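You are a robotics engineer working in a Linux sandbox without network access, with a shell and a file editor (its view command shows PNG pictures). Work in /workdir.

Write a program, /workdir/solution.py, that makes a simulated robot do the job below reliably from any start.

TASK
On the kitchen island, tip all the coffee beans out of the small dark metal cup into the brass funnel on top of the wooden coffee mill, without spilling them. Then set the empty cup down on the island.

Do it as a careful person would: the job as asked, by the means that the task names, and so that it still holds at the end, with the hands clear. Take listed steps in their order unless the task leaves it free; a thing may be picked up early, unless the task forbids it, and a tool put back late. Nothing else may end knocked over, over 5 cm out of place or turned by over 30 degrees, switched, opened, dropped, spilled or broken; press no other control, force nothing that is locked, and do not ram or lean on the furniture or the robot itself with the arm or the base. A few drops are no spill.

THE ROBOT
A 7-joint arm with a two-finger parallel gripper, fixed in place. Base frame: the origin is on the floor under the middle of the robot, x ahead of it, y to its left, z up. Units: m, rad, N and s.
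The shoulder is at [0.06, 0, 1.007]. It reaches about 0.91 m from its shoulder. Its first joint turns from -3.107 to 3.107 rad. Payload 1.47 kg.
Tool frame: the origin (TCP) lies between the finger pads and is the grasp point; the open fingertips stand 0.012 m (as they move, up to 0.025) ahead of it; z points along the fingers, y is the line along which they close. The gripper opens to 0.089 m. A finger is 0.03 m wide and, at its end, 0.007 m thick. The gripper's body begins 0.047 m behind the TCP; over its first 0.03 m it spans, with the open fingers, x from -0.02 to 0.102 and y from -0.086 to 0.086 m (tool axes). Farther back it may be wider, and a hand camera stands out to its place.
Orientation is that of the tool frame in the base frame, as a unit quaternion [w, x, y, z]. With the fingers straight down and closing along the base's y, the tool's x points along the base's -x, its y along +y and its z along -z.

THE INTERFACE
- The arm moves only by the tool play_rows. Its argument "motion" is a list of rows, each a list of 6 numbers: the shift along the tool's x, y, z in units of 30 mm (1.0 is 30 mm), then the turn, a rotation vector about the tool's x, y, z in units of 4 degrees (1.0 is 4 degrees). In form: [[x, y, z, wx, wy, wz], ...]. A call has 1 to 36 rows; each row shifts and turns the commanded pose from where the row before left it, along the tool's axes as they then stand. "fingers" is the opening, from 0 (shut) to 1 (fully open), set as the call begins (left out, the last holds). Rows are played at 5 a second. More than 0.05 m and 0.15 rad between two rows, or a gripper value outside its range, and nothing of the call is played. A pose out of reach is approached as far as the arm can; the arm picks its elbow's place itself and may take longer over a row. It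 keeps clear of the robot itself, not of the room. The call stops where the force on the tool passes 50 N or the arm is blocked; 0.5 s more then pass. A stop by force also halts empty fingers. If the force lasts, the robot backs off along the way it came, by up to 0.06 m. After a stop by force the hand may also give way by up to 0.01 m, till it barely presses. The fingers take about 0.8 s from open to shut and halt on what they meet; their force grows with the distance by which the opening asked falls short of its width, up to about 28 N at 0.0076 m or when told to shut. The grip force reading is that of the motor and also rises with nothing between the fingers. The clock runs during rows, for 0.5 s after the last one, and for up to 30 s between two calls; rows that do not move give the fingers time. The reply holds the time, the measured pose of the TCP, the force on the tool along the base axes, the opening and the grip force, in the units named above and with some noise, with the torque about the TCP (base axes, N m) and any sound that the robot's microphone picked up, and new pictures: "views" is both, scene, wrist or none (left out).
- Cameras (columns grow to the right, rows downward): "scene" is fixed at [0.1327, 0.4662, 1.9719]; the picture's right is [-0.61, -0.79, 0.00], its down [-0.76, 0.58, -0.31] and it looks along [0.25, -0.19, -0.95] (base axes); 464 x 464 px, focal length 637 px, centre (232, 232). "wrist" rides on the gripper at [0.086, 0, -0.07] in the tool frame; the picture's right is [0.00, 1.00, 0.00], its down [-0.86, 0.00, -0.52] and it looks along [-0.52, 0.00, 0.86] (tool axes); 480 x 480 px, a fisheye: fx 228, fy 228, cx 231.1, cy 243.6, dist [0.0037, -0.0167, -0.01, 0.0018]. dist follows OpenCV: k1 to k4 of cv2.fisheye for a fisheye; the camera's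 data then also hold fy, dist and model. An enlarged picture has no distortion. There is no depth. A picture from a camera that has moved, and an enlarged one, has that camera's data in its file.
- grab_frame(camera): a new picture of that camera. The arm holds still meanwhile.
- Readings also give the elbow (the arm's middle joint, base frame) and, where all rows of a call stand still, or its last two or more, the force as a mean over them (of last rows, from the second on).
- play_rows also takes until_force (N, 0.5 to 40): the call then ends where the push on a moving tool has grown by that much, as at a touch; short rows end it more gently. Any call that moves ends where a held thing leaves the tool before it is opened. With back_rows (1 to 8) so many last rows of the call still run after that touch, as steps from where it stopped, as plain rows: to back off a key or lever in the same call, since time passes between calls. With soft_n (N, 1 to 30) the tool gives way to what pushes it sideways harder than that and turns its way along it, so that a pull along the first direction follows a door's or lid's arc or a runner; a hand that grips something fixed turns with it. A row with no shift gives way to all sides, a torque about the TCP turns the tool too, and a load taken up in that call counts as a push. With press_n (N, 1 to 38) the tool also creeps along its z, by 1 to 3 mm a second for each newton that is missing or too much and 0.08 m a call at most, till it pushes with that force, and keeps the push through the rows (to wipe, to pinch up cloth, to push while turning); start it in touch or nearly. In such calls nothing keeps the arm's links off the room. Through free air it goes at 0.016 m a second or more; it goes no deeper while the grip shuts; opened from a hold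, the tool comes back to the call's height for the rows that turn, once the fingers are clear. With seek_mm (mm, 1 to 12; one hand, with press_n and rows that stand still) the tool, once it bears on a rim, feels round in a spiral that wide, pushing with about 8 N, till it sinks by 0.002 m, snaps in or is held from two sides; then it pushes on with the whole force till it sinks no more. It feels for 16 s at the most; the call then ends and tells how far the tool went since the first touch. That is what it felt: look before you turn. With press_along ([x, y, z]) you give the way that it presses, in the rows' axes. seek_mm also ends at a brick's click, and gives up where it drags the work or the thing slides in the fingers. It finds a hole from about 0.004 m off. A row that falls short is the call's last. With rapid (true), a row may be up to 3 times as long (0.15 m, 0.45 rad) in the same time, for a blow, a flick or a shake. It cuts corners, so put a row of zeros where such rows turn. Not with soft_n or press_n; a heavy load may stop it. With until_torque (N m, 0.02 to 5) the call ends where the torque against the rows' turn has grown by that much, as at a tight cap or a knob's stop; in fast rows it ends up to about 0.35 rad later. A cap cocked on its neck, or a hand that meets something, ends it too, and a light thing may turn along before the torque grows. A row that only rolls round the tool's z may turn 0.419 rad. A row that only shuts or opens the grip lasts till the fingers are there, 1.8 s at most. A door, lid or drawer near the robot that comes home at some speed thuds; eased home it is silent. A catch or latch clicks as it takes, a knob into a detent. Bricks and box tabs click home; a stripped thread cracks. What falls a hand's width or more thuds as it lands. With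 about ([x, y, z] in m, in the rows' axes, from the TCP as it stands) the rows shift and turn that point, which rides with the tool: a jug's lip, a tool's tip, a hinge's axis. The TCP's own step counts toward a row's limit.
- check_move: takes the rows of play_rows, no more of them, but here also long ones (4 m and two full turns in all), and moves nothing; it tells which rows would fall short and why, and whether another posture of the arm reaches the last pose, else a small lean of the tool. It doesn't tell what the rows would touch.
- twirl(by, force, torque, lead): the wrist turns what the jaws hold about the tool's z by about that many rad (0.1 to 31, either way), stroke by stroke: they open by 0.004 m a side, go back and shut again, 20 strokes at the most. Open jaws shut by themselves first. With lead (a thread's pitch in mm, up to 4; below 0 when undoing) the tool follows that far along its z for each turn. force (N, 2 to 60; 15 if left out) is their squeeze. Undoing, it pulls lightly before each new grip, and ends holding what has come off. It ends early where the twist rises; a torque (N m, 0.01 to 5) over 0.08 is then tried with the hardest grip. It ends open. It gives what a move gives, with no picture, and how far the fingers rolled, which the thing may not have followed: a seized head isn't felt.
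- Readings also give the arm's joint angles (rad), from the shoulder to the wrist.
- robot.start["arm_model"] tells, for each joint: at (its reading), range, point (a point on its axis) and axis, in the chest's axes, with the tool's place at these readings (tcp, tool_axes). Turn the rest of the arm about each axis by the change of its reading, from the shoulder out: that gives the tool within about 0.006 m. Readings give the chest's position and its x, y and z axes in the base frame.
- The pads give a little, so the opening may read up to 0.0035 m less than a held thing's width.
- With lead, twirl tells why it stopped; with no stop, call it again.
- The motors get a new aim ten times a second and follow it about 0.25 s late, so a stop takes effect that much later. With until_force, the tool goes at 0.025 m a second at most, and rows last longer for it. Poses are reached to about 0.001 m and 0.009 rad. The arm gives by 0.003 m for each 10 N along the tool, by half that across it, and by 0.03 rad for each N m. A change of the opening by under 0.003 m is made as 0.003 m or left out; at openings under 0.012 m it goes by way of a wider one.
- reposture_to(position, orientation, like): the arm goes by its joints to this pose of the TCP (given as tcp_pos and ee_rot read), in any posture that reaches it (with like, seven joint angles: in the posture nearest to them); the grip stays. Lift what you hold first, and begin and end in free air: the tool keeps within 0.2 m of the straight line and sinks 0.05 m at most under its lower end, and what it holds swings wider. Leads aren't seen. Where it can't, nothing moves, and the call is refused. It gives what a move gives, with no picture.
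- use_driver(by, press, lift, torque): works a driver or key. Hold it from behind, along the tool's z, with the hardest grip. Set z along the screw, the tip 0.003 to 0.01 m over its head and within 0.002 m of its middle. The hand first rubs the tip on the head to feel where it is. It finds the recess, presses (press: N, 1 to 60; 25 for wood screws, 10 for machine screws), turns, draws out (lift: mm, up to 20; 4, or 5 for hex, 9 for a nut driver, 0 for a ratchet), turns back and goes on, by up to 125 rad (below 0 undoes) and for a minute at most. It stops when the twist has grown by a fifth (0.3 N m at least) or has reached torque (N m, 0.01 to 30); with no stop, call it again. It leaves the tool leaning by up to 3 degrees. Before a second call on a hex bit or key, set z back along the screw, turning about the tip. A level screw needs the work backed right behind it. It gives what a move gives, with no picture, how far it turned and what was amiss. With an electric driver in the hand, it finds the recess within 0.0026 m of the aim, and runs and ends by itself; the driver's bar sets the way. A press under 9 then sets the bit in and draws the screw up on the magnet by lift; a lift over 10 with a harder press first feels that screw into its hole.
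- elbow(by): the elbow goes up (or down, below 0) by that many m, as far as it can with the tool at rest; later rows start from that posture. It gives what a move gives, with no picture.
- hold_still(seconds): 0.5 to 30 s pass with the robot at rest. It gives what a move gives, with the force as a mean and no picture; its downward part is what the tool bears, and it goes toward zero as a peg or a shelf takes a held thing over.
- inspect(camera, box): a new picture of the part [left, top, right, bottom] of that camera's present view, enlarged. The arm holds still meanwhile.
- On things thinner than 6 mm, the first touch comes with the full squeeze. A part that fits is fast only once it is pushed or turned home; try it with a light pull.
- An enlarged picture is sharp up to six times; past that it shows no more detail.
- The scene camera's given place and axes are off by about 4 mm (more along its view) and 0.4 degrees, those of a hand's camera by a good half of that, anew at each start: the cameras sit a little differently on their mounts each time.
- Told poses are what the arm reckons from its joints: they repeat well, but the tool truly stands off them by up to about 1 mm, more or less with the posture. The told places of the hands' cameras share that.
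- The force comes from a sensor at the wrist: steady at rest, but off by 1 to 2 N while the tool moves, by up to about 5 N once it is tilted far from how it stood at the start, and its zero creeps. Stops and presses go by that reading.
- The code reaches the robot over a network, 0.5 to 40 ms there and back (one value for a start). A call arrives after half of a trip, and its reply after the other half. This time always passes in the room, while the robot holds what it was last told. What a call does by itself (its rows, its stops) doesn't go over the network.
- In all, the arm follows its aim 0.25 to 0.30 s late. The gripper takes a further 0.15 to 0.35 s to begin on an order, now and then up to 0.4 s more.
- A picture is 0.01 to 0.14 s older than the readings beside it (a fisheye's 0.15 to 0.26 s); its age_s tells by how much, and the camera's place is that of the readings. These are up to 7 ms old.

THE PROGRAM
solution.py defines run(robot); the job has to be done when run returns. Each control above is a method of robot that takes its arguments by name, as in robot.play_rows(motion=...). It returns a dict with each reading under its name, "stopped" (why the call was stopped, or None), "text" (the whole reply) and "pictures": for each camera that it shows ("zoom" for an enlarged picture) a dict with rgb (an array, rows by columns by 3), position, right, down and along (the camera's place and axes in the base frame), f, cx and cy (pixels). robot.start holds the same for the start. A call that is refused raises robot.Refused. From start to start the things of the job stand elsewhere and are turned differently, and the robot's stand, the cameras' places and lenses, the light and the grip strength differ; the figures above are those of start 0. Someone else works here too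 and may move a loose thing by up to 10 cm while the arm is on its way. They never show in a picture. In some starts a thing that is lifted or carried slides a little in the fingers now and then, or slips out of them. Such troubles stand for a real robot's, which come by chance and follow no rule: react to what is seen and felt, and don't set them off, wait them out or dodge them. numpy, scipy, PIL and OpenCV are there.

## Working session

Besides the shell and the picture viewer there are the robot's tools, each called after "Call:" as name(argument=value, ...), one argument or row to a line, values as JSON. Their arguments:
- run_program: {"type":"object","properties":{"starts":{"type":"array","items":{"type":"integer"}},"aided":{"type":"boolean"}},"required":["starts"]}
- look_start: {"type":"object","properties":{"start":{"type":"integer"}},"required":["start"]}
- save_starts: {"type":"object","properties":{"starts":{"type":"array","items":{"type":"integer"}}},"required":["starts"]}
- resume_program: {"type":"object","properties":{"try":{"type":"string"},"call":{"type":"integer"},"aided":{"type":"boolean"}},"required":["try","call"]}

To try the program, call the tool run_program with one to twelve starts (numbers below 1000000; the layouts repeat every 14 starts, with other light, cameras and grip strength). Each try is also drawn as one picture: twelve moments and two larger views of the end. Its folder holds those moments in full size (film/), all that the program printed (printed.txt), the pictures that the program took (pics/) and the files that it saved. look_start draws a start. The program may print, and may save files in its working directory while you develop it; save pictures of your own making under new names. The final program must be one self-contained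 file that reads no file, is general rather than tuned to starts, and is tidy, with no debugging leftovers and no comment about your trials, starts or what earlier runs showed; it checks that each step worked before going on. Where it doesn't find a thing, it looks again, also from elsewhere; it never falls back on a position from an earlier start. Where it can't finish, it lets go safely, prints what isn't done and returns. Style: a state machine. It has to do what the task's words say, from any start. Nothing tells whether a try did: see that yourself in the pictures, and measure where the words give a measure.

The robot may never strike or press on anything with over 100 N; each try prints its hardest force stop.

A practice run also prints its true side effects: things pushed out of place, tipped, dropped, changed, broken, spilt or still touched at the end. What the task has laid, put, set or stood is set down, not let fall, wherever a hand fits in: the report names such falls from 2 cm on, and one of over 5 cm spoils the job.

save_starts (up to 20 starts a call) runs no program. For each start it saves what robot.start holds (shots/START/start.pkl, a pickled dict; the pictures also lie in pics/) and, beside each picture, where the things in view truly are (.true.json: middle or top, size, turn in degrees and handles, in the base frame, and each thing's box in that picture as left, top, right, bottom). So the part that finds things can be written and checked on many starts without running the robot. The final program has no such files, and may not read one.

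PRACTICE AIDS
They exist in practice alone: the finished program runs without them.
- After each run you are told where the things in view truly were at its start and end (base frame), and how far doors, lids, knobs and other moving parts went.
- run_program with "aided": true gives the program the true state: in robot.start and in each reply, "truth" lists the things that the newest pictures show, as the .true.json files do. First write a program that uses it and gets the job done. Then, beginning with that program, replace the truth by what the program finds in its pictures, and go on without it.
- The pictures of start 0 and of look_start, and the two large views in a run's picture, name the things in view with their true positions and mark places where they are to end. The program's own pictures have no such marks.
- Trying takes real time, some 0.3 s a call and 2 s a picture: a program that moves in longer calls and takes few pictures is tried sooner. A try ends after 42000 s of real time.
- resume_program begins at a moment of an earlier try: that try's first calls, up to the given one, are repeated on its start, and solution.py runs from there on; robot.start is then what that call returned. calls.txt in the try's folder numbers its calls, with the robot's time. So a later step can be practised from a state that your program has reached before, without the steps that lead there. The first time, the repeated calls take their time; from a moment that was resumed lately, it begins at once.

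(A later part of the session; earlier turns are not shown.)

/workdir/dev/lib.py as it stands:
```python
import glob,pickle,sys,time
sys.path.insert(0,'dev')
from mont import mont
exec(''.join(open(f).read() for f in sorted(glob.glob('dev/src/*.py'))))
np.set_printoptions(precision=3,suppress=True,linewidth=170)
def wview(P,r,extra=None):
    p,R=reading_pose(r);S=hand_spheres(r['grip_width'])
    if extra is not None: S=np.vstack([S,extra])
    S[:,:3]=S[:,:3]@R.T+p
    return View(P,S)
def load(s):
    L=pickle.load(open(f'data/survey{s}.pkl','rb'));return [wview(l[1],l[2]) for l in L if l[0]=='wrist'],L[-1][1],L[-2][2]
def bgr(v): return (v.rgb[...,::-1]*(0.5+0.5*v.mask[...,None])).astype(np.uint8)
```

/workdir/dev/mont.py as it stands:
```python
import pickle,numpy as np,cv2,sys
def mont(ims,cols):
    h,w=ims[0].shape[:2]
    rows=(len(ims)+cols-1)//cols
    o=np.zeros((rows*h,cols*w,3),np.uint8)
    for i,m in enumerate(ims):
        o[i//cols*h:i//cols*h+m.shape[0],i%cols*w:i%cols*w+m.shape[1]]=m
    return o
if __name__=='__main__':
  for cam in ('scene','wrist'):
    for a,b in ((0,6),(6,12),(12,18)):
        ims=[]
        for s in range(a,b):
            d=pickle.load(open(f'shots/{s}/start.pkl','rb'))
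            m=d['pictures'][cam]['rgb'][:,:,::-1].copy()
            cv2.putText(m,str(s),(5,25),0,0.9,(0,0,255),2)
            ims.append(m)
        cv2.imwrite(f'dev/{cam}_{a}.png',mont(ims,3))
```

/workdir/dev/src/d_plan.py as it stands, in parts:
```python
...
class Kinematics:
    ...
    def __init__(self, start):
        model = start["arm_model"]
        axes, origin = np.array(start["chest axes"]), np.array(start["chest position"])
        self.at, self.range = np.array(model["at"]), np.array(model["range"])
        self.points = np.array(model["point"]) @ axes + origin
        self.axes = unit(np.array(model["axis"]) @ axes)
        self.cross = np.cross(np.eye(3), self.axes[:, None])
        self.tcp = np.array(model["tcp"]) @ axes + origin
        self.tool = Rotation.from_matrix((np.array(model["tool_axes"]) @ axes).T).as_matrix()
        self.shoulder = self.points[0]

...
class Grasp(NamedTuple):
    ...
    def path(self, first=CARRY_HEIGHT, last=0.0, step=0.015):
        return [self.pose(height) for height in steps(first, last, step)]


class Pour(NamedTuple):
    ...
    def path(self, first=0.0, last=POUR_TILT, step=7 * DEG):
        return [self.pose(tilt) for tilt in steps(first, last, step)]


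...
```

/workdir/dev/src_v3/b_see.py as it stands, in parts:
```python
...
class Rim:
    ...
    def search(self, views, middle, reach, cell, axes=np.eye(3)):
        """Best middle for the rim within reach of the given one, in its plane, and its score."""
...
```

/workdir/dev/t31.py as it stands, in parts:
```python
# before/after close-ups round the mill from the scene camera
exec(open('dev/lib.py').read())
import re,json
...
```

Call:
run_program(
  starts=[46,56,57,59,60,53,54,63],
)

```text
start 46: the program ran to its end; ended at 190 s after 77 calls; force stops 0; side effects: none; picture: runs/027_start46/film.png
truly, at the start (base frame, m): bean cup middle [0.363, 0.649, 0.93], turned -98.0 degrees; coffee mill middle [0.524, 0.452, 0.998], turned -168.0 degrees; mill crank middle [0.432, 0.433, 1.053], turned to -0.0 degrees (shut 0.0, open 360.0)
truly, at the end (base frame, m): bean cup middle [0.356, 0.562, 0.93], turned -131.0 degrees; coffee mill middle [0.524, 0.452, 0.998], turned -168.0 degrees; mill crank middle [0.432, 0.433, 1.053], turned to -0.0 degrees (shut 0.0, open 360.0); sponge middle [0.3, 0.45, 0.916]; strawberry middle [0.159, 0.48, 0.919], turned 110.0 degrees; strawberry middle [0.115, 0.45, 0.919], turned 100.0 degrees
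truly, parts that move: mill crank turns from 0 (shut) to 360 (open) degrees: -0 at the start, -0 to -0 on the way, -0 at the end; mill drawer slides from 0 (shut) to 75 (open) mm: 0 at the start, 0 to 0 on the way, 0 at the end; soda maker head slides from 0 (shut) to 131 (open) mm: 0.5 at the start, 0.5 to 0.5 on the way, 0.5 at the end; kitchen scale tare button slides from 0 (shut) to 2 (open) mm: -0 at the start, -0 to -0 on the way, -0 at the end

start 56: the program ran to its end; ended at 314 s after 133 calls; force stops 0; side effects: none; picture: runs/027_start56/film.png
truly, at the start (base frame, m): bean cup middle [0.314, 0.579, 0.93], turned -83.0 degrees; coffee mill middle [0.442, 0.328, 0.998], turned 177.0 degrees; strawberry middle [0.065, 0.35, 0.919], turned 100.0 degrees; mill crank middle [0.348, 0.333, 1.053], turned to -0.0 degrees (shut 0.0, open 360.0); strawberry middle [0.063, 0.41, 0.919], turned 90.0 degrees; strawberry middle [0.109, 0.38, 0.919], turned 110.0 degrees; berry punnet middle [0.085, 0.38, 0.91], turned -90.0 degrees
truly, at the end (base frame, m): bean cup middle [0.268, 0.462, 0.93], turned -176.0 degrees; coffee mill middle [0.442, 0.328, 0.998], turned 177.0 degrees; mill crank middle [0.348, 0.333, 1.053], turned to -0.0 degrees (shut 0.0, open 360.0); sponge middle [0.25, 0.35, 0.916]; soda maker head middle [0.422, 0.667, 1.328], slid to 0.0005 (shut 0.0, open 0.131); mill drawer middle [0.443, 0.349, 0.931], slid to 0.0 (shut 0.0, open 0.075); gas cylinder middle [0.43, 0.588, 1.047], turned -90.0 degrees; strawberry middle [0.109, 0.38, 0.919], turned 110.0 degrees; strawberry middle [0.065, 0.35, 0.919], turned 100.0 degrees; berry punnet middle [0.085, 0.38, 0.91], turned -90.0 degrees
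truly, parts that move: mill crank turns from 0 (shut) to 360 (open) degrees: -0 at the start, -0 to -0 on the way, -0 at the end; soda maker head slides from 0 (shut) to 131 (open) mm: 0.5 at the start, 0.5 to 0.5 on the way, 0.5 at the end; mill drawer slides from 0 (shut) to 75 (open) mm: 0 at the start, 0 to 0 on the way, 0 at the end; kitchen scale tare button slides from 0 (shut) to 2 (open) mm: -0 at the start, -0 to -0 on the way, -0 at the end

start 57: the program ran to its end; ended at 618 s after 265 calls; force stops 0; side effects: none; picture: runs/027_start57/film.png
truly, at the start (base frame, m): bean cup middle [0.712, 0.199, 0.93], turned -139.0 degrees; coffee mill middle [0.706, -0.069, 0.998], turned 158.0 degrees
truly, at the end (base frame, m): bean cup middle [0.668, 0.141, 0.93], turned -169.0 degrees; coffee mill middle [0.706, -0.069, 0.998], turned 158.0 degrees; mill crank middle [0.619, -0.033, 1.053], turned to -0.0 degrees (shut 0.0, open 360.0); sponge middle [0.53, 0.106, 0.916]; strawberry middle [0.452, 0.227, 0.919], turned 65.0 degrees; strawberry middle [0.4, 0.237, 0.919], turned 55.0 degrees
truly, parts that move: mill crank turns from 0 (shut) to 360 (open) degrees: -0 at the start, -0 to -0 on the way, -0 at the end; mill drawer slides from 0 (shut) to 75 (open) mm: 0 at the start, 0 to 0 on the way, 0 at the end; soda maker head slides from 0 (shut) to 131 (open) mm: 0.5 at the start, 0.5 to 0.5 on the way, 0.5 at the end; kitchen scale tare button slides from 0 (shut) to 2 (open) mm: -0 at the start, -0 to -0 on the way, -0 at the end
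lift: the cup slipped from the fingers, which may have spilt beans
grip: the cup is not between the fingers
grip: the cup is not between the fingers

start 59: the program ran to its end; ended at 180 s after 74 calls; force stops 0; side effects: none; picture: runs/027_start59/film.png
truly, at the start (base frame, m): bean cup middle [0.217, 0.495, 0.93], turned 99.0 degrees; coffee mill middle [0.335, 0.439, 0.998], turned 1.0 degrees; mill crank middle [0.429, 0.44, 1.053], turned to -0.0 degrees (shut 0.0, open 360.0)
truly, at the end (base frame, m): bean cup middle [0.146, 0.459, 0.93], turned 112.0 degrees; coffee mill middle [0.335, 0.439, 0.998], turned 1.0 degrees; mill crank middle [0.429, 0.44, 1.053], turned to -0.0 degrees (shut 0.0, open 360.0); soda maker head middle [0.372, 0.667, 1.328], slid to 0.0005 (shut 0.0, open 0.131); sponge middle [0.2, 0.35, 0.916]; mill drawer middle [0.335, 0.418, 0.931], slid to 0.0 (shut 0.0, open 0.075); gas cylinder middle [0.38, 0.588, 1.047], turned -90.0 degrees; strawberry middle [0.059, 0.38, 0.919], turned 110.0 degrees; rice jar middle [0.18, 0.58, 0.955], turned -90.0 degrees; strawberry middle [0.015, 0.35, 0.919], turned 100.0 degrees; berry punnet middle [0.035, 0.38, 0.91], turned -90.0 degrees; soda maker middle [0.38, 0.67, 1.137], turned -90.0 degrees; strawberry middle [0.013, 0.41, 0.919], turned 90.0 degrees
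truly, parts that move: mill crank turns from 0 (shut) to 360 (open) degrees: -0 at the start, -0 to -0 on the way, -0 at the end; soda maker head slides from 0 (shut) to 131 (open) mm: 0.5 at the start, 0.5 to 0.5 on the way, 0.5 at the end; mill drawer slides from 0 (shut) to 75 (open) mm: 0 at the start, 0 to 0 on the way, 0 at the end; kitchen scale tare button slides from 0 (shut) to 2 (open) mm: -0 at the start, -0 to -0 on the way, -0 at the end

start 60: the program ran to its end; ended at 352 s after 153 calls; force stops 0; side effects: none; picture: runs/027_start60/film.png
truly, at the start (base frame, m): bean cup middle [0.363, 0.649, 0.93], turned -98.0 degrees; coffee mill middle [0.524, 0.452, 0.998], turned -168.0 degrees
truly, at the end (base frame, m): bean cup middle [0.356, 0.559, 0.93], turned -145.0 degrees; coffee mill middle [0.524, 0.452, 0.998], turned -168.0 degrees; mill crank middle [0.432, 0.433, 1.053], turned to -0.0 degrees (shut 0.0, open 360.0); sponge middle [0.3, 0.45, 0.916]; strawberry middle [0.159, 0.48, 0.919], turned 110.0 degrees; strawberry middle [0.115, 0.45, 0.919], turned 100.0 degrees
truly, parts that move: mill crank turns from 0 (shut) to 360 (open) degrees: -0 at the start, -0 to -0 on the way, -0 at the end; mill drawer slides from 0 (shut) to 75 (open) mm: 0 at the start, 0 to 0 on the way, 0 at the end; soda maker head slides from 0 (shut) to 131 (open) mm: 0.5 at the start, 0.5 to 0.5 on the way, 0.5 at the end; kitchen scale tare button slides from 0 (shut) to 2 (open) mm: -0 at the start, -0 to -0 on the way, -0 at the end
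grip: the cup is not between the fingers
grip: the cup is not between the fingers

start 53: the program ran to its end; ended at 482 s after 213 calls; force stops 0; side effects: spilled 4 ml or g; something was spilt; picture: runs/027_start53/film.png
truly, at the start (base frame, m): bean cup middle [0.367, 0.67, 0.93], turned -17.0 degrees; coffee mill middle [0.43, 0.477, 0.998], turned -7.0 degrees
truly, at the end (base frame, m): bean cup middle [0.266, 0.495, 0.93], turned 34.0 degrees; coffee mill middle [0.43, 0.477, 0.998], turned -7.0 degrees; mill crank middle [0.524, 0.466, 1.053], turned to -0.0 degrees (shut 0.0, open 360.0); sponge middle [0.3, 0.4, 0.916]; strawberry middle [0.159, 0.43, 0.919], turned 110.0 degrees; strawberry middle [0.115, 0.4, 0.919], turned 100.0 degrees; berry punnet middle [0.135, 0.43, 0.91], turned -90.0 degrees; mill drawer middle [0.427, 0.456, 0.931], slid to 0.0 (shut 0.0, open 0.075); strawberry middle [0.113, 0.46, 0.919], turned 90.0 degrees; soda maker head middle [0.472, 0.717, 1.328], slid to 0.0005 (shut 0.0, open 0.131)
truly, parts that move: mill crank turns from 0 (shut) to 360 (open) degrees: -0 at the start, -0 to -0 on the way, -0 at the end; mill drawer slides from 0 (shut) to 75 (open) mm: 0 at the start, 0 to 0 on the way, 0 at the end; soda maker head slides from 0 (shut) to 131 (open) mm: 0.5 at the start, 0.5 to 0.5 on the way, 0.5 at the end; kitchen scale tare button slides from 0 (shut) to 2 (open) mm: -0 at the start, -0 to -0 on the way, -0 at the end
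lift: the cup slipped from the fingers, which may have spilt beans
lift: the cup slipped from the fingers, which may have spilt beans

start 54: the program ran to its end; ended at 187 s after 75 calls; force stops 0; side effects: none; picture: runs/027_start54/film.png
truly, at the start (base frame, m): bean cup middle [0.246, 0.494, 0.93], turned -151.0 degrees; coffee mill middle [0.392, 0.448, 0.998], turned -120.0 degrees; mill crank middle [0.345, 0.366, 1.053], turned to -0.0 degrees (shut 0.0, open 360.0)
truly, at the end (base frame, m): bean cup middle [0.246, 0.495, 0.93], turned -149.0 degrees; coffee mill middle [0.392, 0.448, 0.998], turned -120.0 degrees; mill crank middle [0.345, 0.366, 1.053], turned to -0.0 degrees (shut 0.0, open 360.0); sponge middle [0.25, 0.4, 0.916]; mill drawer middle [0.374, 0.459, 0.931], slid to 0.0 (shut 0.0, open 0.075); strawberry middle [0.109, 0.43, 0.919], turned 110.0 degrees; soda maker head middle [0.422, 0.717, 1.328], slid to 0.0005 (shut 0.0, open 0.131); strawberry middle [0.065, 0.4, 0.919], turned 100.0 degrees; berry punnet middle [0.085, 0.43, 0.91], turned -90.0 degrees; strawberry middle [0.063, 0.46, 0.919], turned 90.0 degrees; gas cylinder middle [0.43, 0.638, 1.047], turned -90.0 degrees
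truly, parts that move: mill crank turns from 0 (shut) to 360 (open) degrees: -0 at the start, -0 to -0 on the way, -0 at the end; mill drawer slides from 0 (shut) to 75 (open) mm: 0 at the start, 0 to 0 on the way, 0 at the end; soda maker head slides from 0 (shut) to 131 (open) mm: 0.5 at the start, 0.5 to 0.5 on the way, 0.5 at the end; kitchen scale tare button slides from 0 (shut) to 2 (open) mm: -0 at the start, -0 to -0 on the way, -0 at the end

start 63: the program ran to its end; ended at 183 s after 76 calls; force stops 0; side effects: none; picture: runs/027_start63/film.png
truly, at the start (base frame, m): bean cup middle [0.198, 0.545, 0.93], turned 111.0 degrees; coffee mill middle [0.49, 0.513, 0.998], turned 162.0 degrees
truly, at the end (base frame, m): bean cup middle [0.276, 0.561, 0.93], turned 45.0 degrees; coffee mill middle [0.49, 0.513, 0.998], turned 162.0 degrees; mill crank middle [0.4, 0.542, 1.053], turned to -0.0 degrees (shut 0.0, open 360.0); sponge middle [0.25, 0.45, 0.916]; strawberry middle [0.109, 0.48, 0.919], turned 110.0 degrees; strawberry middle [0.065, 0.45, 0.919], turned 100.0 degrees; berry punnet middle [0.085, 0.48, 0.91], turned -90.0 degrees
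truly, parts that move: mill crank turns from 0 (shut) to 360 (open) degrees: -0 at the start, -0 to -0 on the way, -0 at the end; mill drawer slides from 0 (shut) to 75 (open) mm: 0 at the start, 0 to 0 on the way, 0 at the end; soda maker head slides from 0 (shut) to 131 (open) mm: 0.5 at the start, 0.5 to 0.5 on the way, 0.5 at the end; kitchen scale tare button slides from 0 (shut) to 2 (open) mm: -0 at the start, -0 to -0 on the way, -0 at the end
```

```bash
cd /workdir && for s in 57 60 53; do echo "#### $s"; cut -c1-190 runs/027_start$s/debug.txt; done
```

```text
#### 57
== prepare t 0.0 q [ 0.82  -0.168  0.072  1.     0.016  2.309 -2.241]
   find cup 1 scene [0.7168, 0.1951] score 0.99
   find funnel 1 scene [0.7078, -0.0749] score 0.80
== survey t 11.0 q [ 0.494 -0.744  0.012  2.063  0.009  1.035  0.002]
   camera error [ 2.591  0.693 -0.726]
   find funnel 10 fish [0.7081, -0.0668] score 0.62
   find cup 10 fish [0.7151, 0.2043] score 0.78
   find jar 10 fish [0.6844, 0.2913] score 0.23
   find funnel 1 scene [0.7081, -0.0758] score 0.85
== approach t 59.2 q [ 0.515 -0.565 -0.002  2.046 -0.007  0.873  0.003]
   plan Grasp rank 0 cost 10.26 foot [0.715 0.204 0.9  ] e 56 rim 0.009 az +45 (0.086, array([-0., -0., -0.])) gap 0.010 strain 0.21
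   find cup 1 fish [0.7112, 0.1985] score 0.98
   find cup 1 fish [0.7115, 0.1985] score 0.98
   find funnel 1 scene [0.7081, -0.0758] score 0.84
   find cup 1 fish [0.7115, 0.1985] score 0.98
== grip t 87.9 q [ 0.464  0.527 -0.365  1.55   0.869  0.894 -1.403]
   find cup 1 fish [0.7115, 0.1975] score 0.89
== lift t 91.5 q [ 0.464  0.527 -0.367  1.55   0.869  0.894 -1.403]
   find funnel 1 scene [0.7081, -0.0758] score 0.82
   follow dq 0.50 pred [ 0.356  0.564 -0.418  0.862  0.733  1.446 -1.035] got [ 0.443  0.457 -0.386  1.363  0.745  1.094 -1.236] stopped in row 14: the held thing left the tool; the commande
== recover t 96.6 q [ 0.443  0.457 -0.386  1.363  0.745  1.094 -1.236]
== survey t 101.1 q [ 0.332  0.552 -0.365  0.874  0.698  1.431 -1.03 ]
   find funnel 10 fish [0.7091, -0.0681] score 0.63
   find cup 10 fish [0.7241, 0.218] score 0.76
   find jar 10 fish [0.6831, 0.2914] score 0.23
   find funnel 1 scene [0.7091, -0.0751] score 0.82
== approach t 152.1 q [ 0.517 -0.565  0.005  2.049  0.003  0.871 -0.003]
   plan Grasp rank 0 cost 14.95 foot [0.724 0.218 0.9  ] e 70 rim 0.020 az +75 (0.068, array([-0.095, -0.031, -0.   ])) gap 0.010 strain 1.41
   find cup 1 fish [0.7203, 0.2142] score 0.94
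   find cup 1 fish [0.7192, 0.213] score 0.98
   find funnel 1 scene [0.7081, -0.0751] score 0.81
   find cup 1 fish [0.7202, 0.213] score 0.97
== grip t 177.7 q [ 0.328  0.834 -0.248  0.96   0.546  1.356 -1.581]
   find cup 1 fish None score 0.59
== recover t 178.4 q [ 0.328  0.834 -0.25   0.96   0.546  1.356 -1.581]
== survey t 184.0 q [ 0.262  0.548 -0.213  0.749  0.475  1.822 -1.422]
   find funnel 10 fish [0.7086, -0.0688] score 0.63
   find cup 10 fish [0.7222, 0.2173] score 0.76
   find jar 10 fish [0.6833, 0.2906] score 0.23
   find funnel 1 scene [0.7086, -0.0748] score 0.82
== approach t 240.4 q [ 0.354 -0.569  0.119  2.044  0.133  0.88  -0.098]
   plan Grasp rank 0 cost 14.84 foot [0.722 0.217 0.9  ] e 77 rim 0.020 az +55 (0.068, array([-0.095, -0.031, -0.   ])) gap 0.006 strain 0.07
   find funnel 1 scene [0.7086, -0.0758] score 0.84
   find cup 1 fish [0.7204, 0.2155] score 0.94
   find funnel 1 scene [0.7086, -0.0748] score 0.80
   find cup 1 fish [0.7204, 0.214] score 0.99
   find funnel 1 scene [0.7086, -0.0748] score 0.81
   find cup 1 fish [0.7204, 0.2125] score 0.98
== grip t 264.6 q [ 0.342  0.745 -0.154  1.094  0.325  1.208 -1.143]
   find cup 1 fish None score 0.59
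== recover t 265.4 q [ 0.342  0.745 -0.155  1.094  0.325  1.208 -1.143]
== survey t 270.9 q [ 0.307  0.463 -0.138  0.869  0.26   1.705 -1.038]
   find funnel 10 fish [0.7086, -0.0689] score 0.62
   find cup 10 fish [0.7222, 0.2173] score 0.76
   find jar 10 fish [0.6833, 0.292] score 0.23
   find funnel 1 scene [0.7086, -0.0749] score 0.83
== approach t 323.8 q [ 0.384 -0.565  0.098  2.042  0.106  0.881 -0.075]
   plan Grasp rank 0 cost 13.20 foot [0.722 0.217 0.9  ] e 56 rim 0.020 az +50 (0.068, array([-0.022, -0.056, -0.   ])) gap 0.003 strain 0.23
   find cup 1 fish [0.7185, 0.2136] score 0.95
   find cup 1 fish [0.72, 0.2136] score 0.98
   find funnel 1 scene [0.7086, -0.0749] score 0.84
   find cup 1 fish [0.72, 0.2131] score 0.98
== grip t 348.4 q [ 0.367  0.592 -0.246  1.454  0.82   0.932 -1.461]
   find cup 1 fish [0.72, 0.2116] score 0.88
== lift t 352.7 q [ 0.367  0.592 -0.246  1.454  0.82   0.932 -1.461]
   find funnel 1 scene [0.7076, -0.0749] score 0.82
   held [-0.1  0.   1.5] depth 0.0214 pitch 55.6
== aim t 359.9 q [ 0.243  0.506 -0.312  0.949  0.696  1.485 -1.182]
   plan Pour rank 0 cost 3.90 foot [ 0.706 -0.073  0.9  ] e 56 rim 0.021 az -60 (np.float64(0.5585053606381855), 0.0) gap 0.011 strain 0.57
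== pour t 371.6 q [ 0.616  0.337 -0.724  1.309 -0.323  1.306  1.162]
   find funnel 1 fish [0.7079, -0.0671] score 0.84
   held [-1.5  0.  13.2] depth 0.0331 pitch 56.8
== aim t 384.3 q [ 0.585  0.326 -0.681  1.309 -0.34   1.307  1.159]
   plan Pour rank 0 cost 7.92 foot [ 0.708 -0.067  0.9  ] e 57 rim 0.033 az -60 (np.float64(0.7853981633974483), 0.0) gap 0.004 strain 0.63
== pour t 385.7 q [ 0.585  0.335 -0.67   1.321 -0.325  1.306  1.169]
   find funnel 1 fish [0.7079, -0.0661] score 0.84
   held [-1.3  0.  13.4] depth 0.0333 pitch 57.6
== aim t 398.4 q [ 0.609  0.326 -0.698  1.337 -0.319  1.288  1.159]
== set_down t 398.4 q [ 0.609  0.326 -0.698  1.337 -0.319  1.288  1.159]
   plan Grasp rank 0 cost 3.24 foot [0.663 0.14  0.9  ] e 58 rim 0.033 az +20 (0.086, array([-0., -0., -0.])) gap 0.020 strain 0.07
   find funnel 1 scene [0.7076, -0.0749] score 0.81
   held [-0.5  0.  18.6] depth 0.0385 pitch 59.2
   follow dq 0.08 pred [ 0.561  0.323 -0.367  2.011  0.767  0.415 -0.983] got [ 0.578  0.284 -0.393  2.002  0.689  0.449 -0.911] stopped in row 4: the force on the tool changed by as much as
   find rim 1 fish [0.6647, 0.14] score 0.98
== survey t 434.4 q [ 0.583  0.113 -0.461  1.571  0.333  0.991 -0.559]
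   find funnel 10 fish [0.7087, -0.0691] score 0.62
   find cup 10 fish [0.6673, 0.1461] score 0.83
   find jar 10 fish [0.6842, 0.2908] score 0.23
   find funnel 1 scene [0.7087, -0.0751] score 0.84
== approach t 485.2 q [ 0.658 -0.564 -0.084  2.04  -0.091  0.883  0.068]
   plan Grasp rank 0 cost 4.04 foot [0.667 0.146 0.9  ] e 49 rim 0.020 az +0 (0.086, array([-0., -0., -0.])) gap 0.030 strain 0.01
   find funnel 1 fish [0.707, -0.0725] score 0.78
   find cup 1 fish [0.6654, 0.1423] score 0.98
   find funnel 1 scene [0.7077, -0.0751] score 0.81
   find cup 1 fish [0.6654, 0.142] score 0.98
   find funnel 1 scene [0.7087, -0.0751] score 0.80
   find cup 1 fish [0.6644, 0.1405] score 0.99
== grip t 518.0 q [ 0.403  0.229 -0.145  2.183  0.276  0.017 -0.241]
   find cup 1 fish [0.6654, 0.1405] score 0.82
== lift t 522.0 q [ 0.407  0.229 -0.148  2.183  0.272  0.017 -0.237]
   find funnel 1 scene [0.7077, -0.0751] score 0.81
   held [-0.1  0.   0.8] depth 0.0207 pitch 48.3
== aim t 529.3 q [ 0.464 -0.012 -0.239  1.782  0.016  0.654 -0.019]
   follow dq 0.11 pred [ 0.366  0.246 -0.327  1.381 -0.623  1.298  1.323] got [ 0.456  0.255 -0.438  1.384 -0.593  1.286  1.311] None [-0.4, 0.0, -1.6] [0.6605, -0.0859, 1.1697]
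   plan Pour rank 0 cost 3.69 foot [ 0.706 -0.075  0.9  ] e 48 rim 0.021 az -60 (np.float64(0.5585053606381855), 0.006) gap 0.016 strain 0.48
== pour t 536.5 q [ 0.456  0.255 -0.438  1.384 -0.593  1.286  1.311]
   find funnel 1 fish [0.7083, -0.0663] score 0.85
   held [-0.8  0.   1.2] depth 0.0212 pitch 47.7
   find funnel 1 fish [0.7068, -0.0678] score 0.73
   held [-1.8  0.   3. ] depth 0.0230 pitch 49.5
== check_empty t 579.7 q [ 0.424  0.255 -0.391  1.375 -0.579  1.3    1.311]
   held [-2.2  0.   3.9] depth 0.0239 pitch 49.8
   beans mm2 0
== set_down t 581.6 q [ 0.424  0.262 -0.391  1.365 -0.578  1.309  1.316]
   plan Grasp rank 0 cost 0.70 foot [0.664 0.14  0.9  ] e 50 rim 0.024 az +0 (0.086, array([-0., -0., -0.])) gap 0.027 strain 0.00
   find funnel 1 fish [0.7068, -0.0727] score 0.84
   held [-1.9  0.   3.5] depth 0.0235 pitch 48.3
   follow dq 0.13 pred [ 0.319  0.272 -0.048  2.211  0.289 -0.071 -0.246] got [ 0.45   0.23  -0.182  2.199  0.319 -0.017 -0.26 ] stopped in row 4: the force on the tool changed by as much as
   find rim 1 fish [0.6674, 0.141] score 0.73
== withdraw t 613.7 q [ 0.574 -0.021 -0.344  1.81  -0.016  0.625  0.012]
#### 60
== prepare t 0.0 q [ 1.33  -0.302 -0.579  1.04  -0.23   2.34  -2.532]
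   find cup 1 scene [0.3678, 0.6464] score 0.98
   find funnel 1 scene [0.5288, 0.4484] score 0.85
== survey t 11.6 q [ 1.018 -0.742  0.094  2.053  0.14   1.054 -0.105]
   camera error [ 2.06  -4.088 -3.867]
   find funnel 10 fish [0.5268, 0.4535] score 0.68
   find cup 10 fish [0.365, 0.6556] score 0.90
   find jar 10 fish [0.2814, 0.6907] score 0.32
   find funnel 1 scene [0.5288, 0.4495] score 0.87
== approach t 59.5 q [ 1.119 -0.578  0.168  2.047  0.194  0.881 -0.134]
   plan Grasp rank 0 cost 11.66 foot [0.365 0.656 0.9  ] e 49 rim 0.020 az +25 (0.068, array([-0., -0., -0.])) gap 0.003 strain 0.06
   find cup 1 fish [0.3631, 0.6499] score 1.00
   find funnel 1 scene [0.5288, 0.4495] score 0.88
   find cup 1 fish [0.3631, 0.6499] score 0.99
   find funnel 1 scene [0.5278, 0.4495] score 0.87
   find cup 1 fish [0.3631, 0.6484] score 0.93
== grip t 87.2 q [ 1.011  0.522  0.11   1.665  0.717  0.389 -1.077]
   find cup 1 fish None score 0.61
== recover t 87.9 q [ 1.011  0.522  0.11   1.665  0.717  0.389 -1.075]
== survey t 93.0 q [ 1.038  0.415  0.01   1.194  0.417  0.937 -0.677]
   find funnel 10 fish [0.5279, 0.4547] score 0.67
   find cup 10 fish [0.3659, 0.6562] score 0.89
   find jar 10 fish [0.2801, 0.6893] score 0.32
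   find funnel 1 scene [0.5279, 0.4487] score 0.85
== approach t 147.4 q [ 1.14  -0.574  0.159  2.04   0.178  0.885 -0.127]
   plan Grasp rank 0 cost 13.40 foot [0.366 0.656 0.9  ] e 70 rim 0.020 az +35 (0.068, array([-0.042, -0.091, -0.   ])) gap 0.008 strain 0.02
   find cup 1 fish [0.364, 0.6524] score 0.97
   find funnel 1 scene [0.5279, 0.4487] score 0.87
   find cup 1 fish [0.3636, 0.6509] score 0.99
   find funnel 1 scene [0.5279, 0.4487] score 0.85
   find cup 1 fish [0.3636, 0.6494] score 0.92
== grip t 172.3 q [ 1.091  0.696 -0.023  1.223  0.284  0.965 -0.806]
   find cup 1 fish None score 0.59
== recover t 173.0 q [ 1.091  0.696 -0.023  1.223  0.284  0.965 -0.806]
== survey t 178.5 q [ 1.094  0.33  -0.056  1.129  0.237  1.415 -0.702]
   find funnel 10 fish [0.5274, 0.4532] score 0.67
   find cup 10 fish [0.3662, 0.6554] score 0.90
   find jar 10 fish [0.2817, 0.6905] score 0.32
   find funnel 1 scene [0.5294, 0.4482] score 0.83
== approach t 228.7 q [ 1.171 -0.571  0.141  2.042  0.147  0.885 -0.106]
   plan Grasp rank 0 cost 11.89 foot [0.366 0.655 0.9  ] e 49 rim 0.020 az +25 (0.068, array([-0., -0., -0.])) gap 0.004 strain 0.07
   find cup 1 fish [0.3624, 0.6496] score 0.99
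   find funnel 1 scene [0.5284, 0.4482] score 0.85
   find cup 1 fish [0.3636, 0.6496] score 0.99
   find funnel 1 scene [0.5284, 0.4482] score 0.84
   find cup 1 fish [0.3636, 0.6491] score 0.90
== grip t 255.4 q [ 1.059  0.525  0.049  1.649  0.745  0.421 -1.073]
   find cup 1 fish [0.3626, 0.6491] score 0.67
== lift t 259.2 q [ 1.059  0.525  0.049  1.651  0.745  0.419 -1.073]
   find funnel 1 scene [0.5284, 0.4502] score 0.84
   held [0.4 0.  2. ] depth 0.0220 pitch 48.1
== aim t 266.5 q [ 1.073  0.408 -0.038  1.203  0.449  0.934 -0.688]
   plan Pour rank 0 cost 3.72 foot [0.525 0.447 0.9  ] e 48 rim 0.022 az -60 (np.float64(0.5585053606381855), 0.006) gap 0.016 strain 0.47
== pour t 275.6 q [ 1.405  0.239 -0.511  1.417 -0.586  1.276  1.314]
   find funnel 1 fish [0.5233, 0.4544] score 0.85
   held [0.  0.  8.9] depth 0.0288 pitch 50.2
   find funnel 1 fish [0.5218, 0.4539] score 0.66
   held [-0.1  0.   8.5] depth 0.0285 pitch 49.3
== check_empty t 318.1 q [ 1.408  0.257 -0.513  1.408 -0.564  1.272  1.306]
   held [-0.8  0.  15.4] depth 0.0354 pitch 48.9
   beans mm2 0
== set_down t 320.0 q [ 1.408  0.255 -0.511  1.408 -0.564  1.272  1.304]
   plan Grasp rank 0 cost 3.26 foot [0.354 0.558 0.9  ] e 49 rim 0.035 az -30 (0.086, array([-0., -0., -0.])) gap 0.018 strain 0.20
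   find funnel 1 fish [0.5279, 0.4478] score 0.63
   held [ 0.4  0.  15. ] depth 0.0350 pitch 52.2
   follow dq 0.05 pred [ 1.524  0.362 -0.433  2.006 -0.707  0.315  1.22 ] got [ 1.513  0.318 -0.414  1.998 -0.688  0.36   1.183] stopped in row 4: the force on the tool changed by as much as
   find rim 1 fish [0.3557, 0.5585] score 0.53
== withdraw t 347.8 q [ 1.449  0.119 -0.274  1.604 -0.426  0.906  0.803]
#### 53
== prepare t 0.0 q [ 0.899 -0.667 -0.456  1.738 -0.305  1.998 -2.745]
   find cup 1 scene [0.3662, 0.6762] score 0.96
   find funnel 1 scene [0.4312, 0.4832] score 0.83
== survey t 13.5 q [ 1.025 -0.747  0.086  2.061  0.143  1.042 -0.112]
   camera error [ 4.038 -0.072 -6.963]
   find funnel 10 fish [0.4314, 0.478] score 0.68
   find cup 10 fish [0.366, 0.6718] score 0.76
   find jar 10 fish [0.2797, 0.6328] score 0.30
   find funnel 1 scene [0.4294, 0.481] score 0.80
== approach t 62.2 q [ 1.166 -0.574  0.194  2.033  0.211  0.899 -0.154]
   plan Grasp rank 0 cost 17.79 foot [0.366 0.672 0.9  ] e 70 rim -0.002 az -30 (0.086, array([-0.041, -0.091, -0.   ])) gap 0.008 strain 0.08
   find funnel 1 fish [0.4331, 0.475] score 0.89
   find cup 1 fish [0.3681, 0.6718] score 0.95
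   find funnel 1 scene [0.4324, 0.484] score 0.84
   find cup 1 fish [0.3681, 0.6703] score 0.98
   find funnel 1 scene [0.4314, 0.483] score 0.80
   find cup 1 fish [0.3671, 0.6703] score 0.99
== grip t 84.4 q [ 1.038  0.782  0.271  1.042 -0.429  1.07   0.744]
   find cup 1 fish [0.3656, 0.6698] score 0.92
== lift t 87.9 q [ 1.038  0.782  0.272  1.042 -0.429  1.07   0.744]
   find funnel 1 scene [0.4314, 0.483] score 0.80
   follow dq 0.25 pred [ 1.046  0.484  0.307  0.847 -0.358  1.548  0.637] got [ 1.079  0.731  0.272  0.806 -0.398  1.354  0.674] stopped in row 14: the held thing left the tool; the commande
== recover t 93.2 q [ 1.079  0.731  0.272  0.806 -0.398  1.354  0.674]
== survey t 98.1 q [ 1.054  0.478  0.291  0.857 -0.353  1.541  0.637]
   find funnel 10 fish [0.4315, 0.4788] score 0.69
   find cup 10 fish [0.3732, 0.6684] score 0.77
   find jar 10 fish [0.2804, 0.6321] score 0.30
   find funnel 1 scene [0.4315, 0.4838] score 0.83
== approach t 152.1 q [ 1.211 -0.576  0.161  2.042  0.187  0.89  -0.134]
   plan Grasp rank 0 cost 17.54 foot [0.373 0.668 0.9  ] e 70 rim -0.002 az -20 (0.086, array([-0.042, -0.091, -0.   ])) gap 0.008 strain 0.00
   find funnel 1 fish [0.433, 0.4758] score 0.85
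   find cup 1 fish [0.3752, 0.6663] score 0.90
   find funnel 1 scene [0.4315, 0.4838] score 0.86
   find cup 1 fish [0.3752, 0.6663] score 0.97
   find funnel 1 scene [0.4315, 0.4838] score 0.81
   find cup 1 fish [0.3742, 0.6653] score 0.98
== grip t 174.7 q [ 1.051  0.738  0.188  1.117 -0.311  0.988  0.524]
   find cup 1 fish [0.3737, 0.6653] score 0.92
== lift t 178.8 q [ 1.051  0.738  0.188  1.117 -0.311  0.988  0.524]
   find funnel 1 scene [0.4295, 0.4848] score 0.80
   held [3.2 0.  0.4] depth -0.0016 pitch 69.8
== aim t 186.1 q [ 1.044  0.426  0.222  0.937 -0.244  1.471  0.44 ]
== set_down t 186.1 q [ 1.044  0.426  0.222  0.937 -0.244  1.471  0.44 ]
   plan Grasp rank 0 cost 3.86 foot [0.273 0.501 0.9  ] e 70 rim -0.002 az +0 (0.086, array([-0., -0., -0.])) gap 0.033 strain 0.00
   find funnel 1 fish [0.4327, 0.4785] score 0.74
   held [3.2 0.  0.5] depth -0.0015 pitch 70.0
   follow dq 0.05 pred [ 0.882  0.074  0.289  2.158 -0.038  0.564  0.027] got [ 0.876  0.051  0.291  2.128 -0.014  0.618  0.007] stopped in row 5: the force on the tool changed by as much as
   find rim 1 fish [0.2734, 0.5035] score 0.99
== survey t 215.0 q [ 0.857  0.007  0.312  1.499 -0.003  1.288  0.005]
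   find funnel 10 fish [0.4308, 0.4788] score 0.69
   find cup 10 fish [0.2745, 0.5039] score 0.86
   find jar 10 fish [0.2791, 0.6325] score 0.29
   find funnel 1 scene [0.4308, 0.4818] score 0.82
== approach t 264.6 q [ 1.063 -0.592  0.253  2.037  0.286  0.904 -0.202]
   plan Grasp rank 0 cost 4.71 foot [0.275 0.504 0.9  ] e 49 rim 0.020 az +10 (0.086, array([-0., -0., -0.])) gap 0.022 strain 0.16
   find funnel 1 fish [0.4323, 0.4771] score 0.73
   find cup 1 fish [0.2745, 0.5037] score 0.97
   find funnel 1 scene [0.4308, 0.4818] score 0.81
   find cup 1 fish [0.2745, 0.5022] score 0.98
   find funnel 1 scene [0.4308, 0.4818] score 0.81
   find cup 1 fish [0.2735, 0.5022] score 0.99
== grip t 296.1 q [ 1.14   0.019  0.12   2.372  0.986  0.07  -1.049]
   find cup 1 fish [0.2735, 0.5022] score 0.94
== lift t 300.2 q [ 1.14   0.019  0.12   2.374  0.981  0.07  -1.045]
   find funnel 1 scene [0.4308, 0.4818] score 0.82
   follow dq 0.04 pred [ 0.963 -0.255  0.148  2.025  0.292  0.685 -0.384] got [ 1.002 -0.26   0.115  2.046  0.284  0.663 -0.382] stopped in row 22: the held thing left the tool; the commande
== recover t 306.8 q [ 1.002 -0.26   0.115  2.046  0.284  0.663 -0.382]
== survey t 309.7 q [ 0.998 -0.253  0.115  2.028  0.279  0.679 -0.379]
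   find funnel 10 fish [0.4304, 0.4792] score 0.68
   find cup 10 fish [0.2661, 0.4917] score 0.87
   find jar 10 fish [0.2798, 0.6311] score 0.29
   find funnel 1 scene [0.4304, 0.4822] score 0.83
== approach t 360.3 q [ 1.073 -0.59   0.244  2.037  0.286  0.906 -0.204]
   plan Grasp rank 0 cost 5.04 foot [0.266 0.492 0.9  ] e 49 rim 0.020 az +20 (0.086, array([-0., -0., -0.])) gap 0.020 strain 0.30
   find funnel 1 fish [0.4319, 0.4775] score 0.72
   find cup 1 fish [0.2642, 0.4917] score 0.97
   find funnel 1 scene [0.4304, 0.4822] score 0.80
   find cup 1 fish [0.2642, 0.4917] score 0.98
   find funnel 1 scene [0.4324, 0.4822] score 0.84
   find cup 1 fish [0.2642, 0.4917] score 0.98
== grip t 393.3 q [ 1.243 -0.023 -0.033  2.372  1.126  0.227 -1.361]
   find cup 1 fish [0.2632, 0.4907] score 0.93
== lift t 397.1 q [ 1.243 -0.023 -0.033  2.372  1.124  0.225 -1.36 ]
   find funnel 1 scene [0.4324, 0.4822] score 0.84
   held [ 1.5  0.  -0.5] depth 0.0194 pitch 47.6
== aim t 404.3 q [ 1.105 -0.274 -0.014  2.028  0.412  0.763 -0.642]
   plan Pour rank 0 cost 4.11 foot [0.428 0.479 0.9  ] e 48 rim 0.019 az +48 (np.float64(-0.5585053606381855), 0.006) gap 0.015 strain 0.84
== pour t 407.3 q [ 1.026 -0.021 -0.272  1.714  0.679  1.105 -1.208]
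   find funnel 1 fish [0.4314, 0.4762] score 0.92
   held [ 3.3  0.  -0.6] depth 0.0194 pitch 48.9
   find funnel 1 fish [0.4319, 0.4747] score 0.87
   held [3.6 0.  1. ] depth 0.0211 pitch 50.0
== check_empty t 450.3 q [ 0.873 -0.009 -0.124  1.686  0.637  1.136 -1.18 ]
   held [4.  0.  1.3] depth 0.0214 pitch 50.8
   beans mm2 0
== set_down t 452.1 q [ 0.874 -0.007 -0.124  1.686  0.637  1.136 -1.178]
   plan Grasp rank 0 cost 1.95 foot [0.264 0.492 0.9  ] e 51 rim 0.021 az +20 (0.086, array([-0., -0., -0.])) gap 0.022 strain 0.20
   find funnel 1 fish [0.4319, 0.4763] score 0.76
   held [3.7 0.  1.2] depth 0.0212 pitch 49.4
   follow dq 0.13 pred [ 1.104  0.036  0.118  2.353  1.236  0.205 -1.467] got [ 1.093 -0.014  0.12   2.365  1.11   0.222 -1.344] stopped in row 5: the force on the tool changed by as much as
   find rim 1 fish [0.2647, 0.4947] score 0.88
== withdraw t 479.2 q [ 0.915 -0.264  0.155  2.012  0.471  0.78  -0.679]
```

View /workdir/runs/027_start53/film.png

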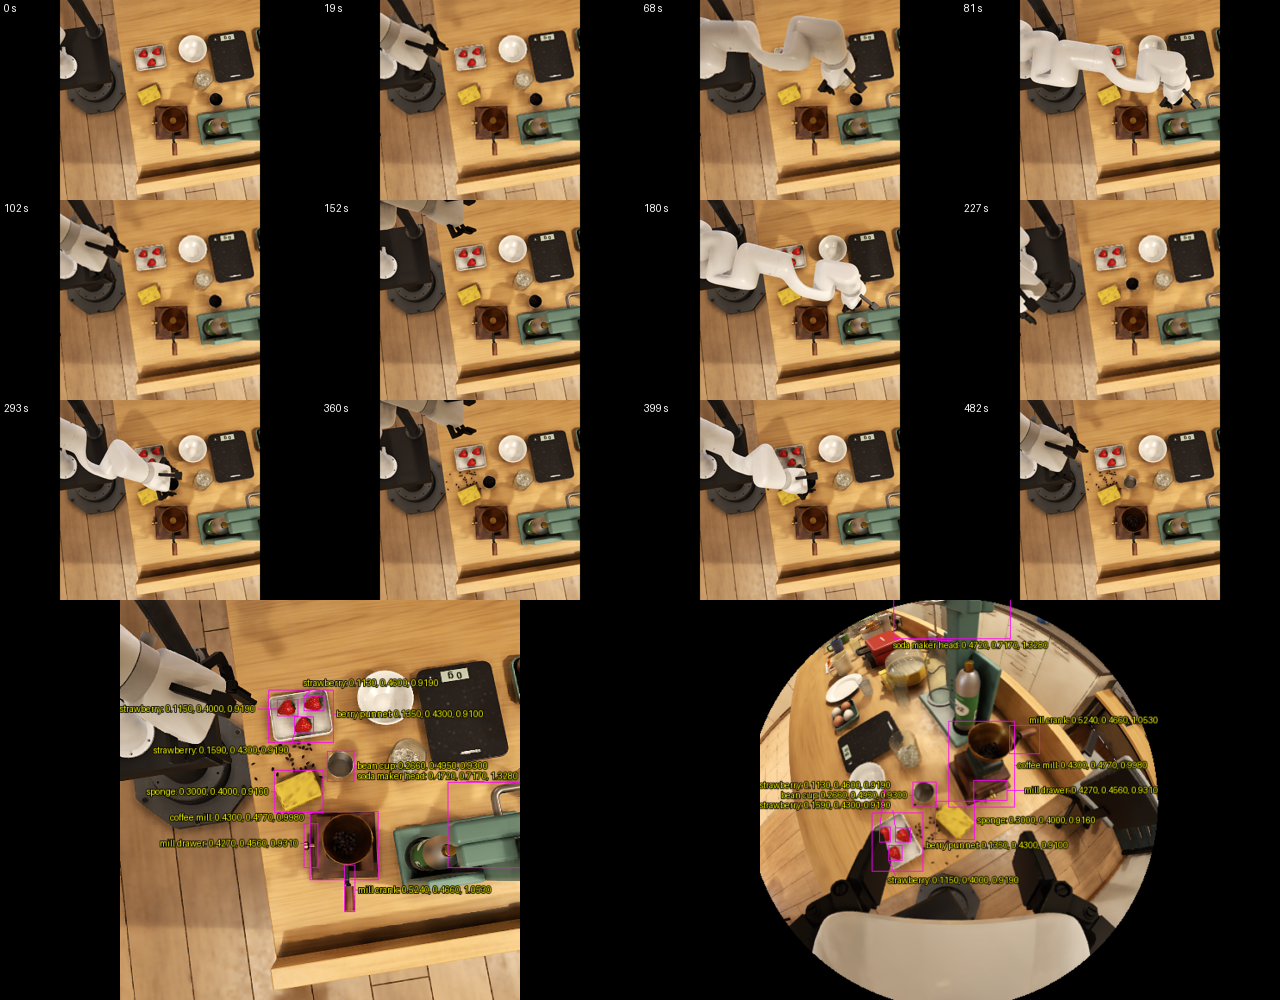

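```bash
cd /workdir && grep -n -B1 -A1 "left the tool" runs/027_start53/calls.txt | cut -c1-400; head -5 runs/027_start53/calls.txt | cut -c1-200; ls runs/027_start53/pics | head -70 | tr '\n' ' '; ls runs/027_start60/pics | head -60 | tr '\n' ' '
```

```text
1 0.8 s play_rows
2 3.4 s reposture_to
3 8.0 s reposture_to
4 12.3 s play_rows
5 13.5 s play_rows
000_scene.json 000_scene.png 000_wrist.json 000_wrist.png 001_scene.json 001_scene.png 009_wrist.json 009_wrist.png 011_wrist.json 011_wrist.png 013_wrist.json 013_wrist.png 016_wrist.json 016_wrist.png 018_wrist.json 018_wrist.png 021_wrist.json 021_wrist.png 023_wrist.json 023_wrist.png 025_wrist.json 025_wrist.png 028_wrist.json 028_wrist.png 030_wrist.json 030_wrist.png 031_scene.json 031_scene.png 036_wrist.json 036_wrist.png 039_wrist.json 039_wrist.png 040_scene.json 040_scene.png 042_wrist.json 042_wrist.png 043_scene.json 043_scene.png 045_wrist.json 045_wrist.png 049_wrist.json 049_wrist.png 050_scene.json 050_scene.png 059_wrist.json 059_wrist.png 061_wrist.json 061_wrist.png 064_wrist.json 064_wrist.png 066_wrist.json 066_wrist.png 068_wrist.json 068_wrist.png 071_wrist.json 071_wrist.png 073_wrist.json 073_wrist.png 075_wrist.json 075_wrist.png 077_wrist.json 077_wrist.png 080_wrist.json 080_wrist.png 081_scene.json 081_scene.png 085_wrist.json 085_wrist.png 088_wrist.json 088_wrist.png 000_scene.json 000_scene.png 000_wrist.json 000_wrist.png 001_scene.json 001_scene.png 009_wrist.json 009_wrist.png 011_wrist.json 011_wrist.png 013_wrist.json 013_wrist.png 016_wrist.json 016_wrist.png 018_wrist.json 018_wrist.png 020_wrist.json 020_wrist.png 023_wrist.json 023_wrist.png 025_wrist.json 025_wrist.png 028_wrist.json 028_wrist.png 030_wrist.json 030_wrist.png 031_scene.json 031_scene.png 036_wrist.json 036_wrist.png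 037_scene.json 037_scene.png 039_wrist.json 039_wrist.png 041_scene.json 041_scene.png 043_wrist.json 043_wrist.png 044_scene.json 044_scene.png 046_wrist.json 046_wrist.png 054_wrist.json 054_wrist.png 056_wrist.json 056_wrist.png 059_wrist.json 059_wrist.png 061_wrist.json 061_wrist.png 063_wrist.json 063_wrist.png 066_wrist.json 066_wrist.png 068_wrist.json 068_wrist.png 070_wrist.json 070_wrist.png 073_wrist.json 073_wrist.png 
```

```bash
cd /workdir && python3 - <<'E'
import glob,re
rows=[]
for f in sorted(glob.glob('runs/02[0-27]_*/debug.txt')):
    L=open(f).read().split('\n');plan=None
    for i,l in enumerate(L):
        if 'plan Grasp' in l: plan=re.search(r'e (\d+) rim (\S+)',l).groups()
        if l.startswith('== lift'):
            t0=float(l.split()[3]);out=''
            for m in L[i+1:]:
                if m.startswith('=='): t1=float(m.split()[3]);break
                if 'held [' in m: out=m.strip()[:30]
                if 'left the tool' in m: out='OUT '+re.search(r'row \d+',m).group()
            z=re.search(r'held \[\s*(\S+)\s+(\S+)\s+(\S+?)\s*\]',out)
            if not z or float(z.group(3))<-3: print(f.split('/')[1],plan,out,'dt %.1f'%(t1-t0))
            rows.append((plan,out))
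print(len(rows))
import collections
print(collections.Counter(p[1] for p,o in rows))
E
python3 - <<'E'
import cv2,numpy as np,sys
sys.path.insert(0,'/workdir/dev')
from mont import mont
import re,os
ims=[]
for run in ('027_start60','027_start57'):
    calls=open(f'/workdir/runs/{run}/calls.txt').read().split('\n')
    ts=[float(l.split()[3]) for l in open(f'/workdir/runs/{run}/debug.txt') if l.startswith('== grip')]
    for t in ts:
        for c in calls:
            if c and float(c.split()[1])>t+0.2:
                n=int(c.split()[0]);break
        for k in (n-1,n,n+1):
            p=f'/workdir/runs/{run}/pics/{k:03d}_wrist.png'
            if os.path.exists(p):
                im=cv2.imread(p)[100:420,80:400];cv2.putText(im,f'{run[-2:]} {k} {t}',(5,20),0,0.6,(0,0,255),2);ims.append(im);print(p);break
cv2.imwrite('/workdir/dev/m.png',mont(ims,4))
E
```

```text
020_start0 ('56', '0.020') OUT row 16 dt 5.5
020_start1 ('56', '0.009') OUT row 15 dt 5.2
020_start1 ('56', '0.020') OUT row 13 dt 4.6
020_start4 ('42', '0.009') held [  2.7   0.  -26.2] depth dt 7.2
022_start28 ('56', '0.020') held [ 4.2  0.  -7.4] depth 0. dt 7.2
022_start28 ('56', '0.020') OUT row 15 dt 5.1
022_start30 ('49', '0.020') held [  3.2   0.  -23.4] depth dt 7.2
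022_start31 ('56', '0.020') held [ -1.6   0.  -39.6] depth dt 7.2
022_start40 ('56', '0.009') OUT row 19 dt 5.7
027_start53 ('70', '-0.002') OUT row 14 dt 5.3
027_start53 ('49', '0.020') OUT row 22 dt 6.6
027_start57 ('56', '0.009') OUT row 14 dt 5.1
55
Counter({'0.020': 41, '0.009': 10, '-0.002': 4})
/workdir/runs/027_start60/pics/039_wrist.png
/workdir/runs/027_start60/pics/115_wrist.png
/workdir/runs/027_start57/pics/039_wrist.png
/workdir/runs/027_start57/pics/081_wrist.png
/workdir/runs/027_start57/pics/120_wrist.png
/workdir/runs/027_start57/pics/160_wrist.png
/workdir/runs/027_start57/pics/227_wrist.png
```

View /workdir/dev/m.png

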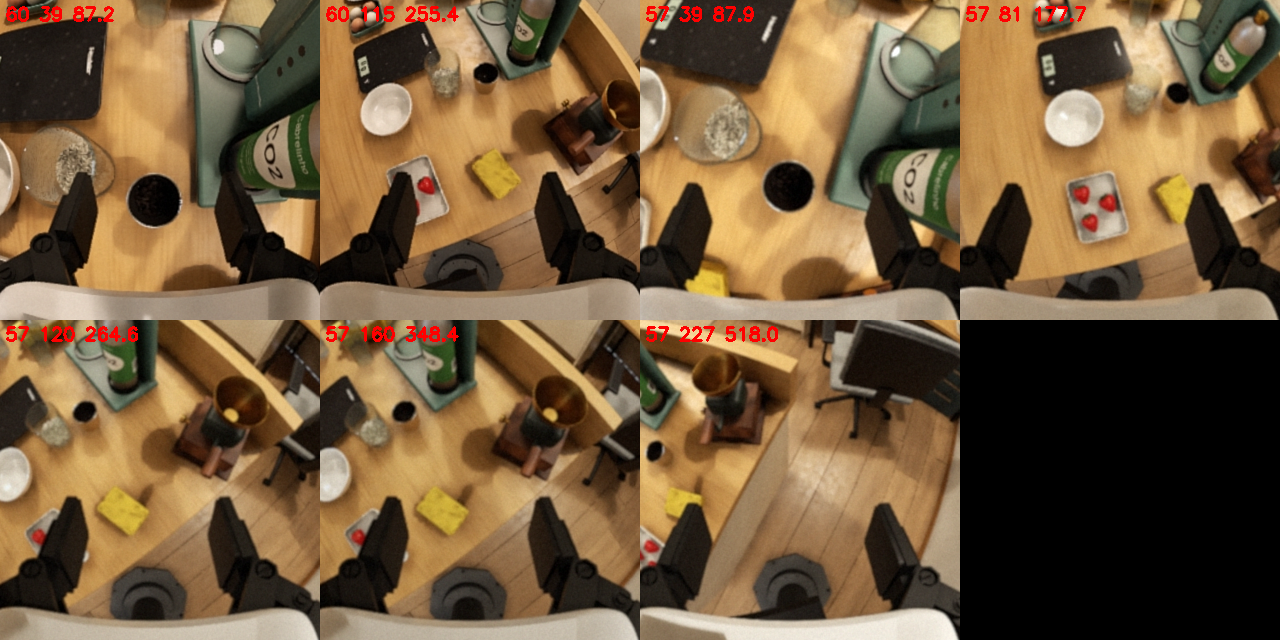

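```bash
cd /workdir && cat runs/027_start60/pics/046_wrist.json; cat > dev/t33.py <<'E'
# pictures at the grip moments
exec(open('dev/lib.py').read())
import json
ims=[]
for run in sys.argv[1:]:
    for f in sorted(glob.glob(run+'/pics/*_wrist.json')):
        J=json.load(open(f));A=np.column_stack([J[k] for k in('right','down','along')])
        T=np.column_stack([[0,1,0],[-0.856,0,-0.517],[-0.517,0,0.856]])
        R=A@T.T;p=np.array(J['position'])-R@[0.086,0,-0.07]
        if p[2]<0.97:
            im=cv2.imread(f[:-4]+'png')[100:420,80:400].copy();cv2.putText(im,f'{run[-2:]} {f[-14:-11]} {p[2]:.3f}',(5,20),0,0.6,(0,0,255),2);ims.append(im)
cv2.imwrite('dev/m.png',mont(ims,4))
E
python3 dev/t33.py runs/027_start60 runs/027_start57
```

```text
{"position": [0.3639, 0.6671, 1.05], "right": [1.0, -0.0034, 0.0052], "down": [-0.0025, -0.9847, -0.1745], "along": [0.0057, 0.1745, -0.9846], "f": 228.0, "cx": 231.1, "cy": 243.6, "fy": 228.0, "dist": [0.0037, -0.0167, -0.01, 0.0018], "model": "fisheye", "age_s": 0.198}
```

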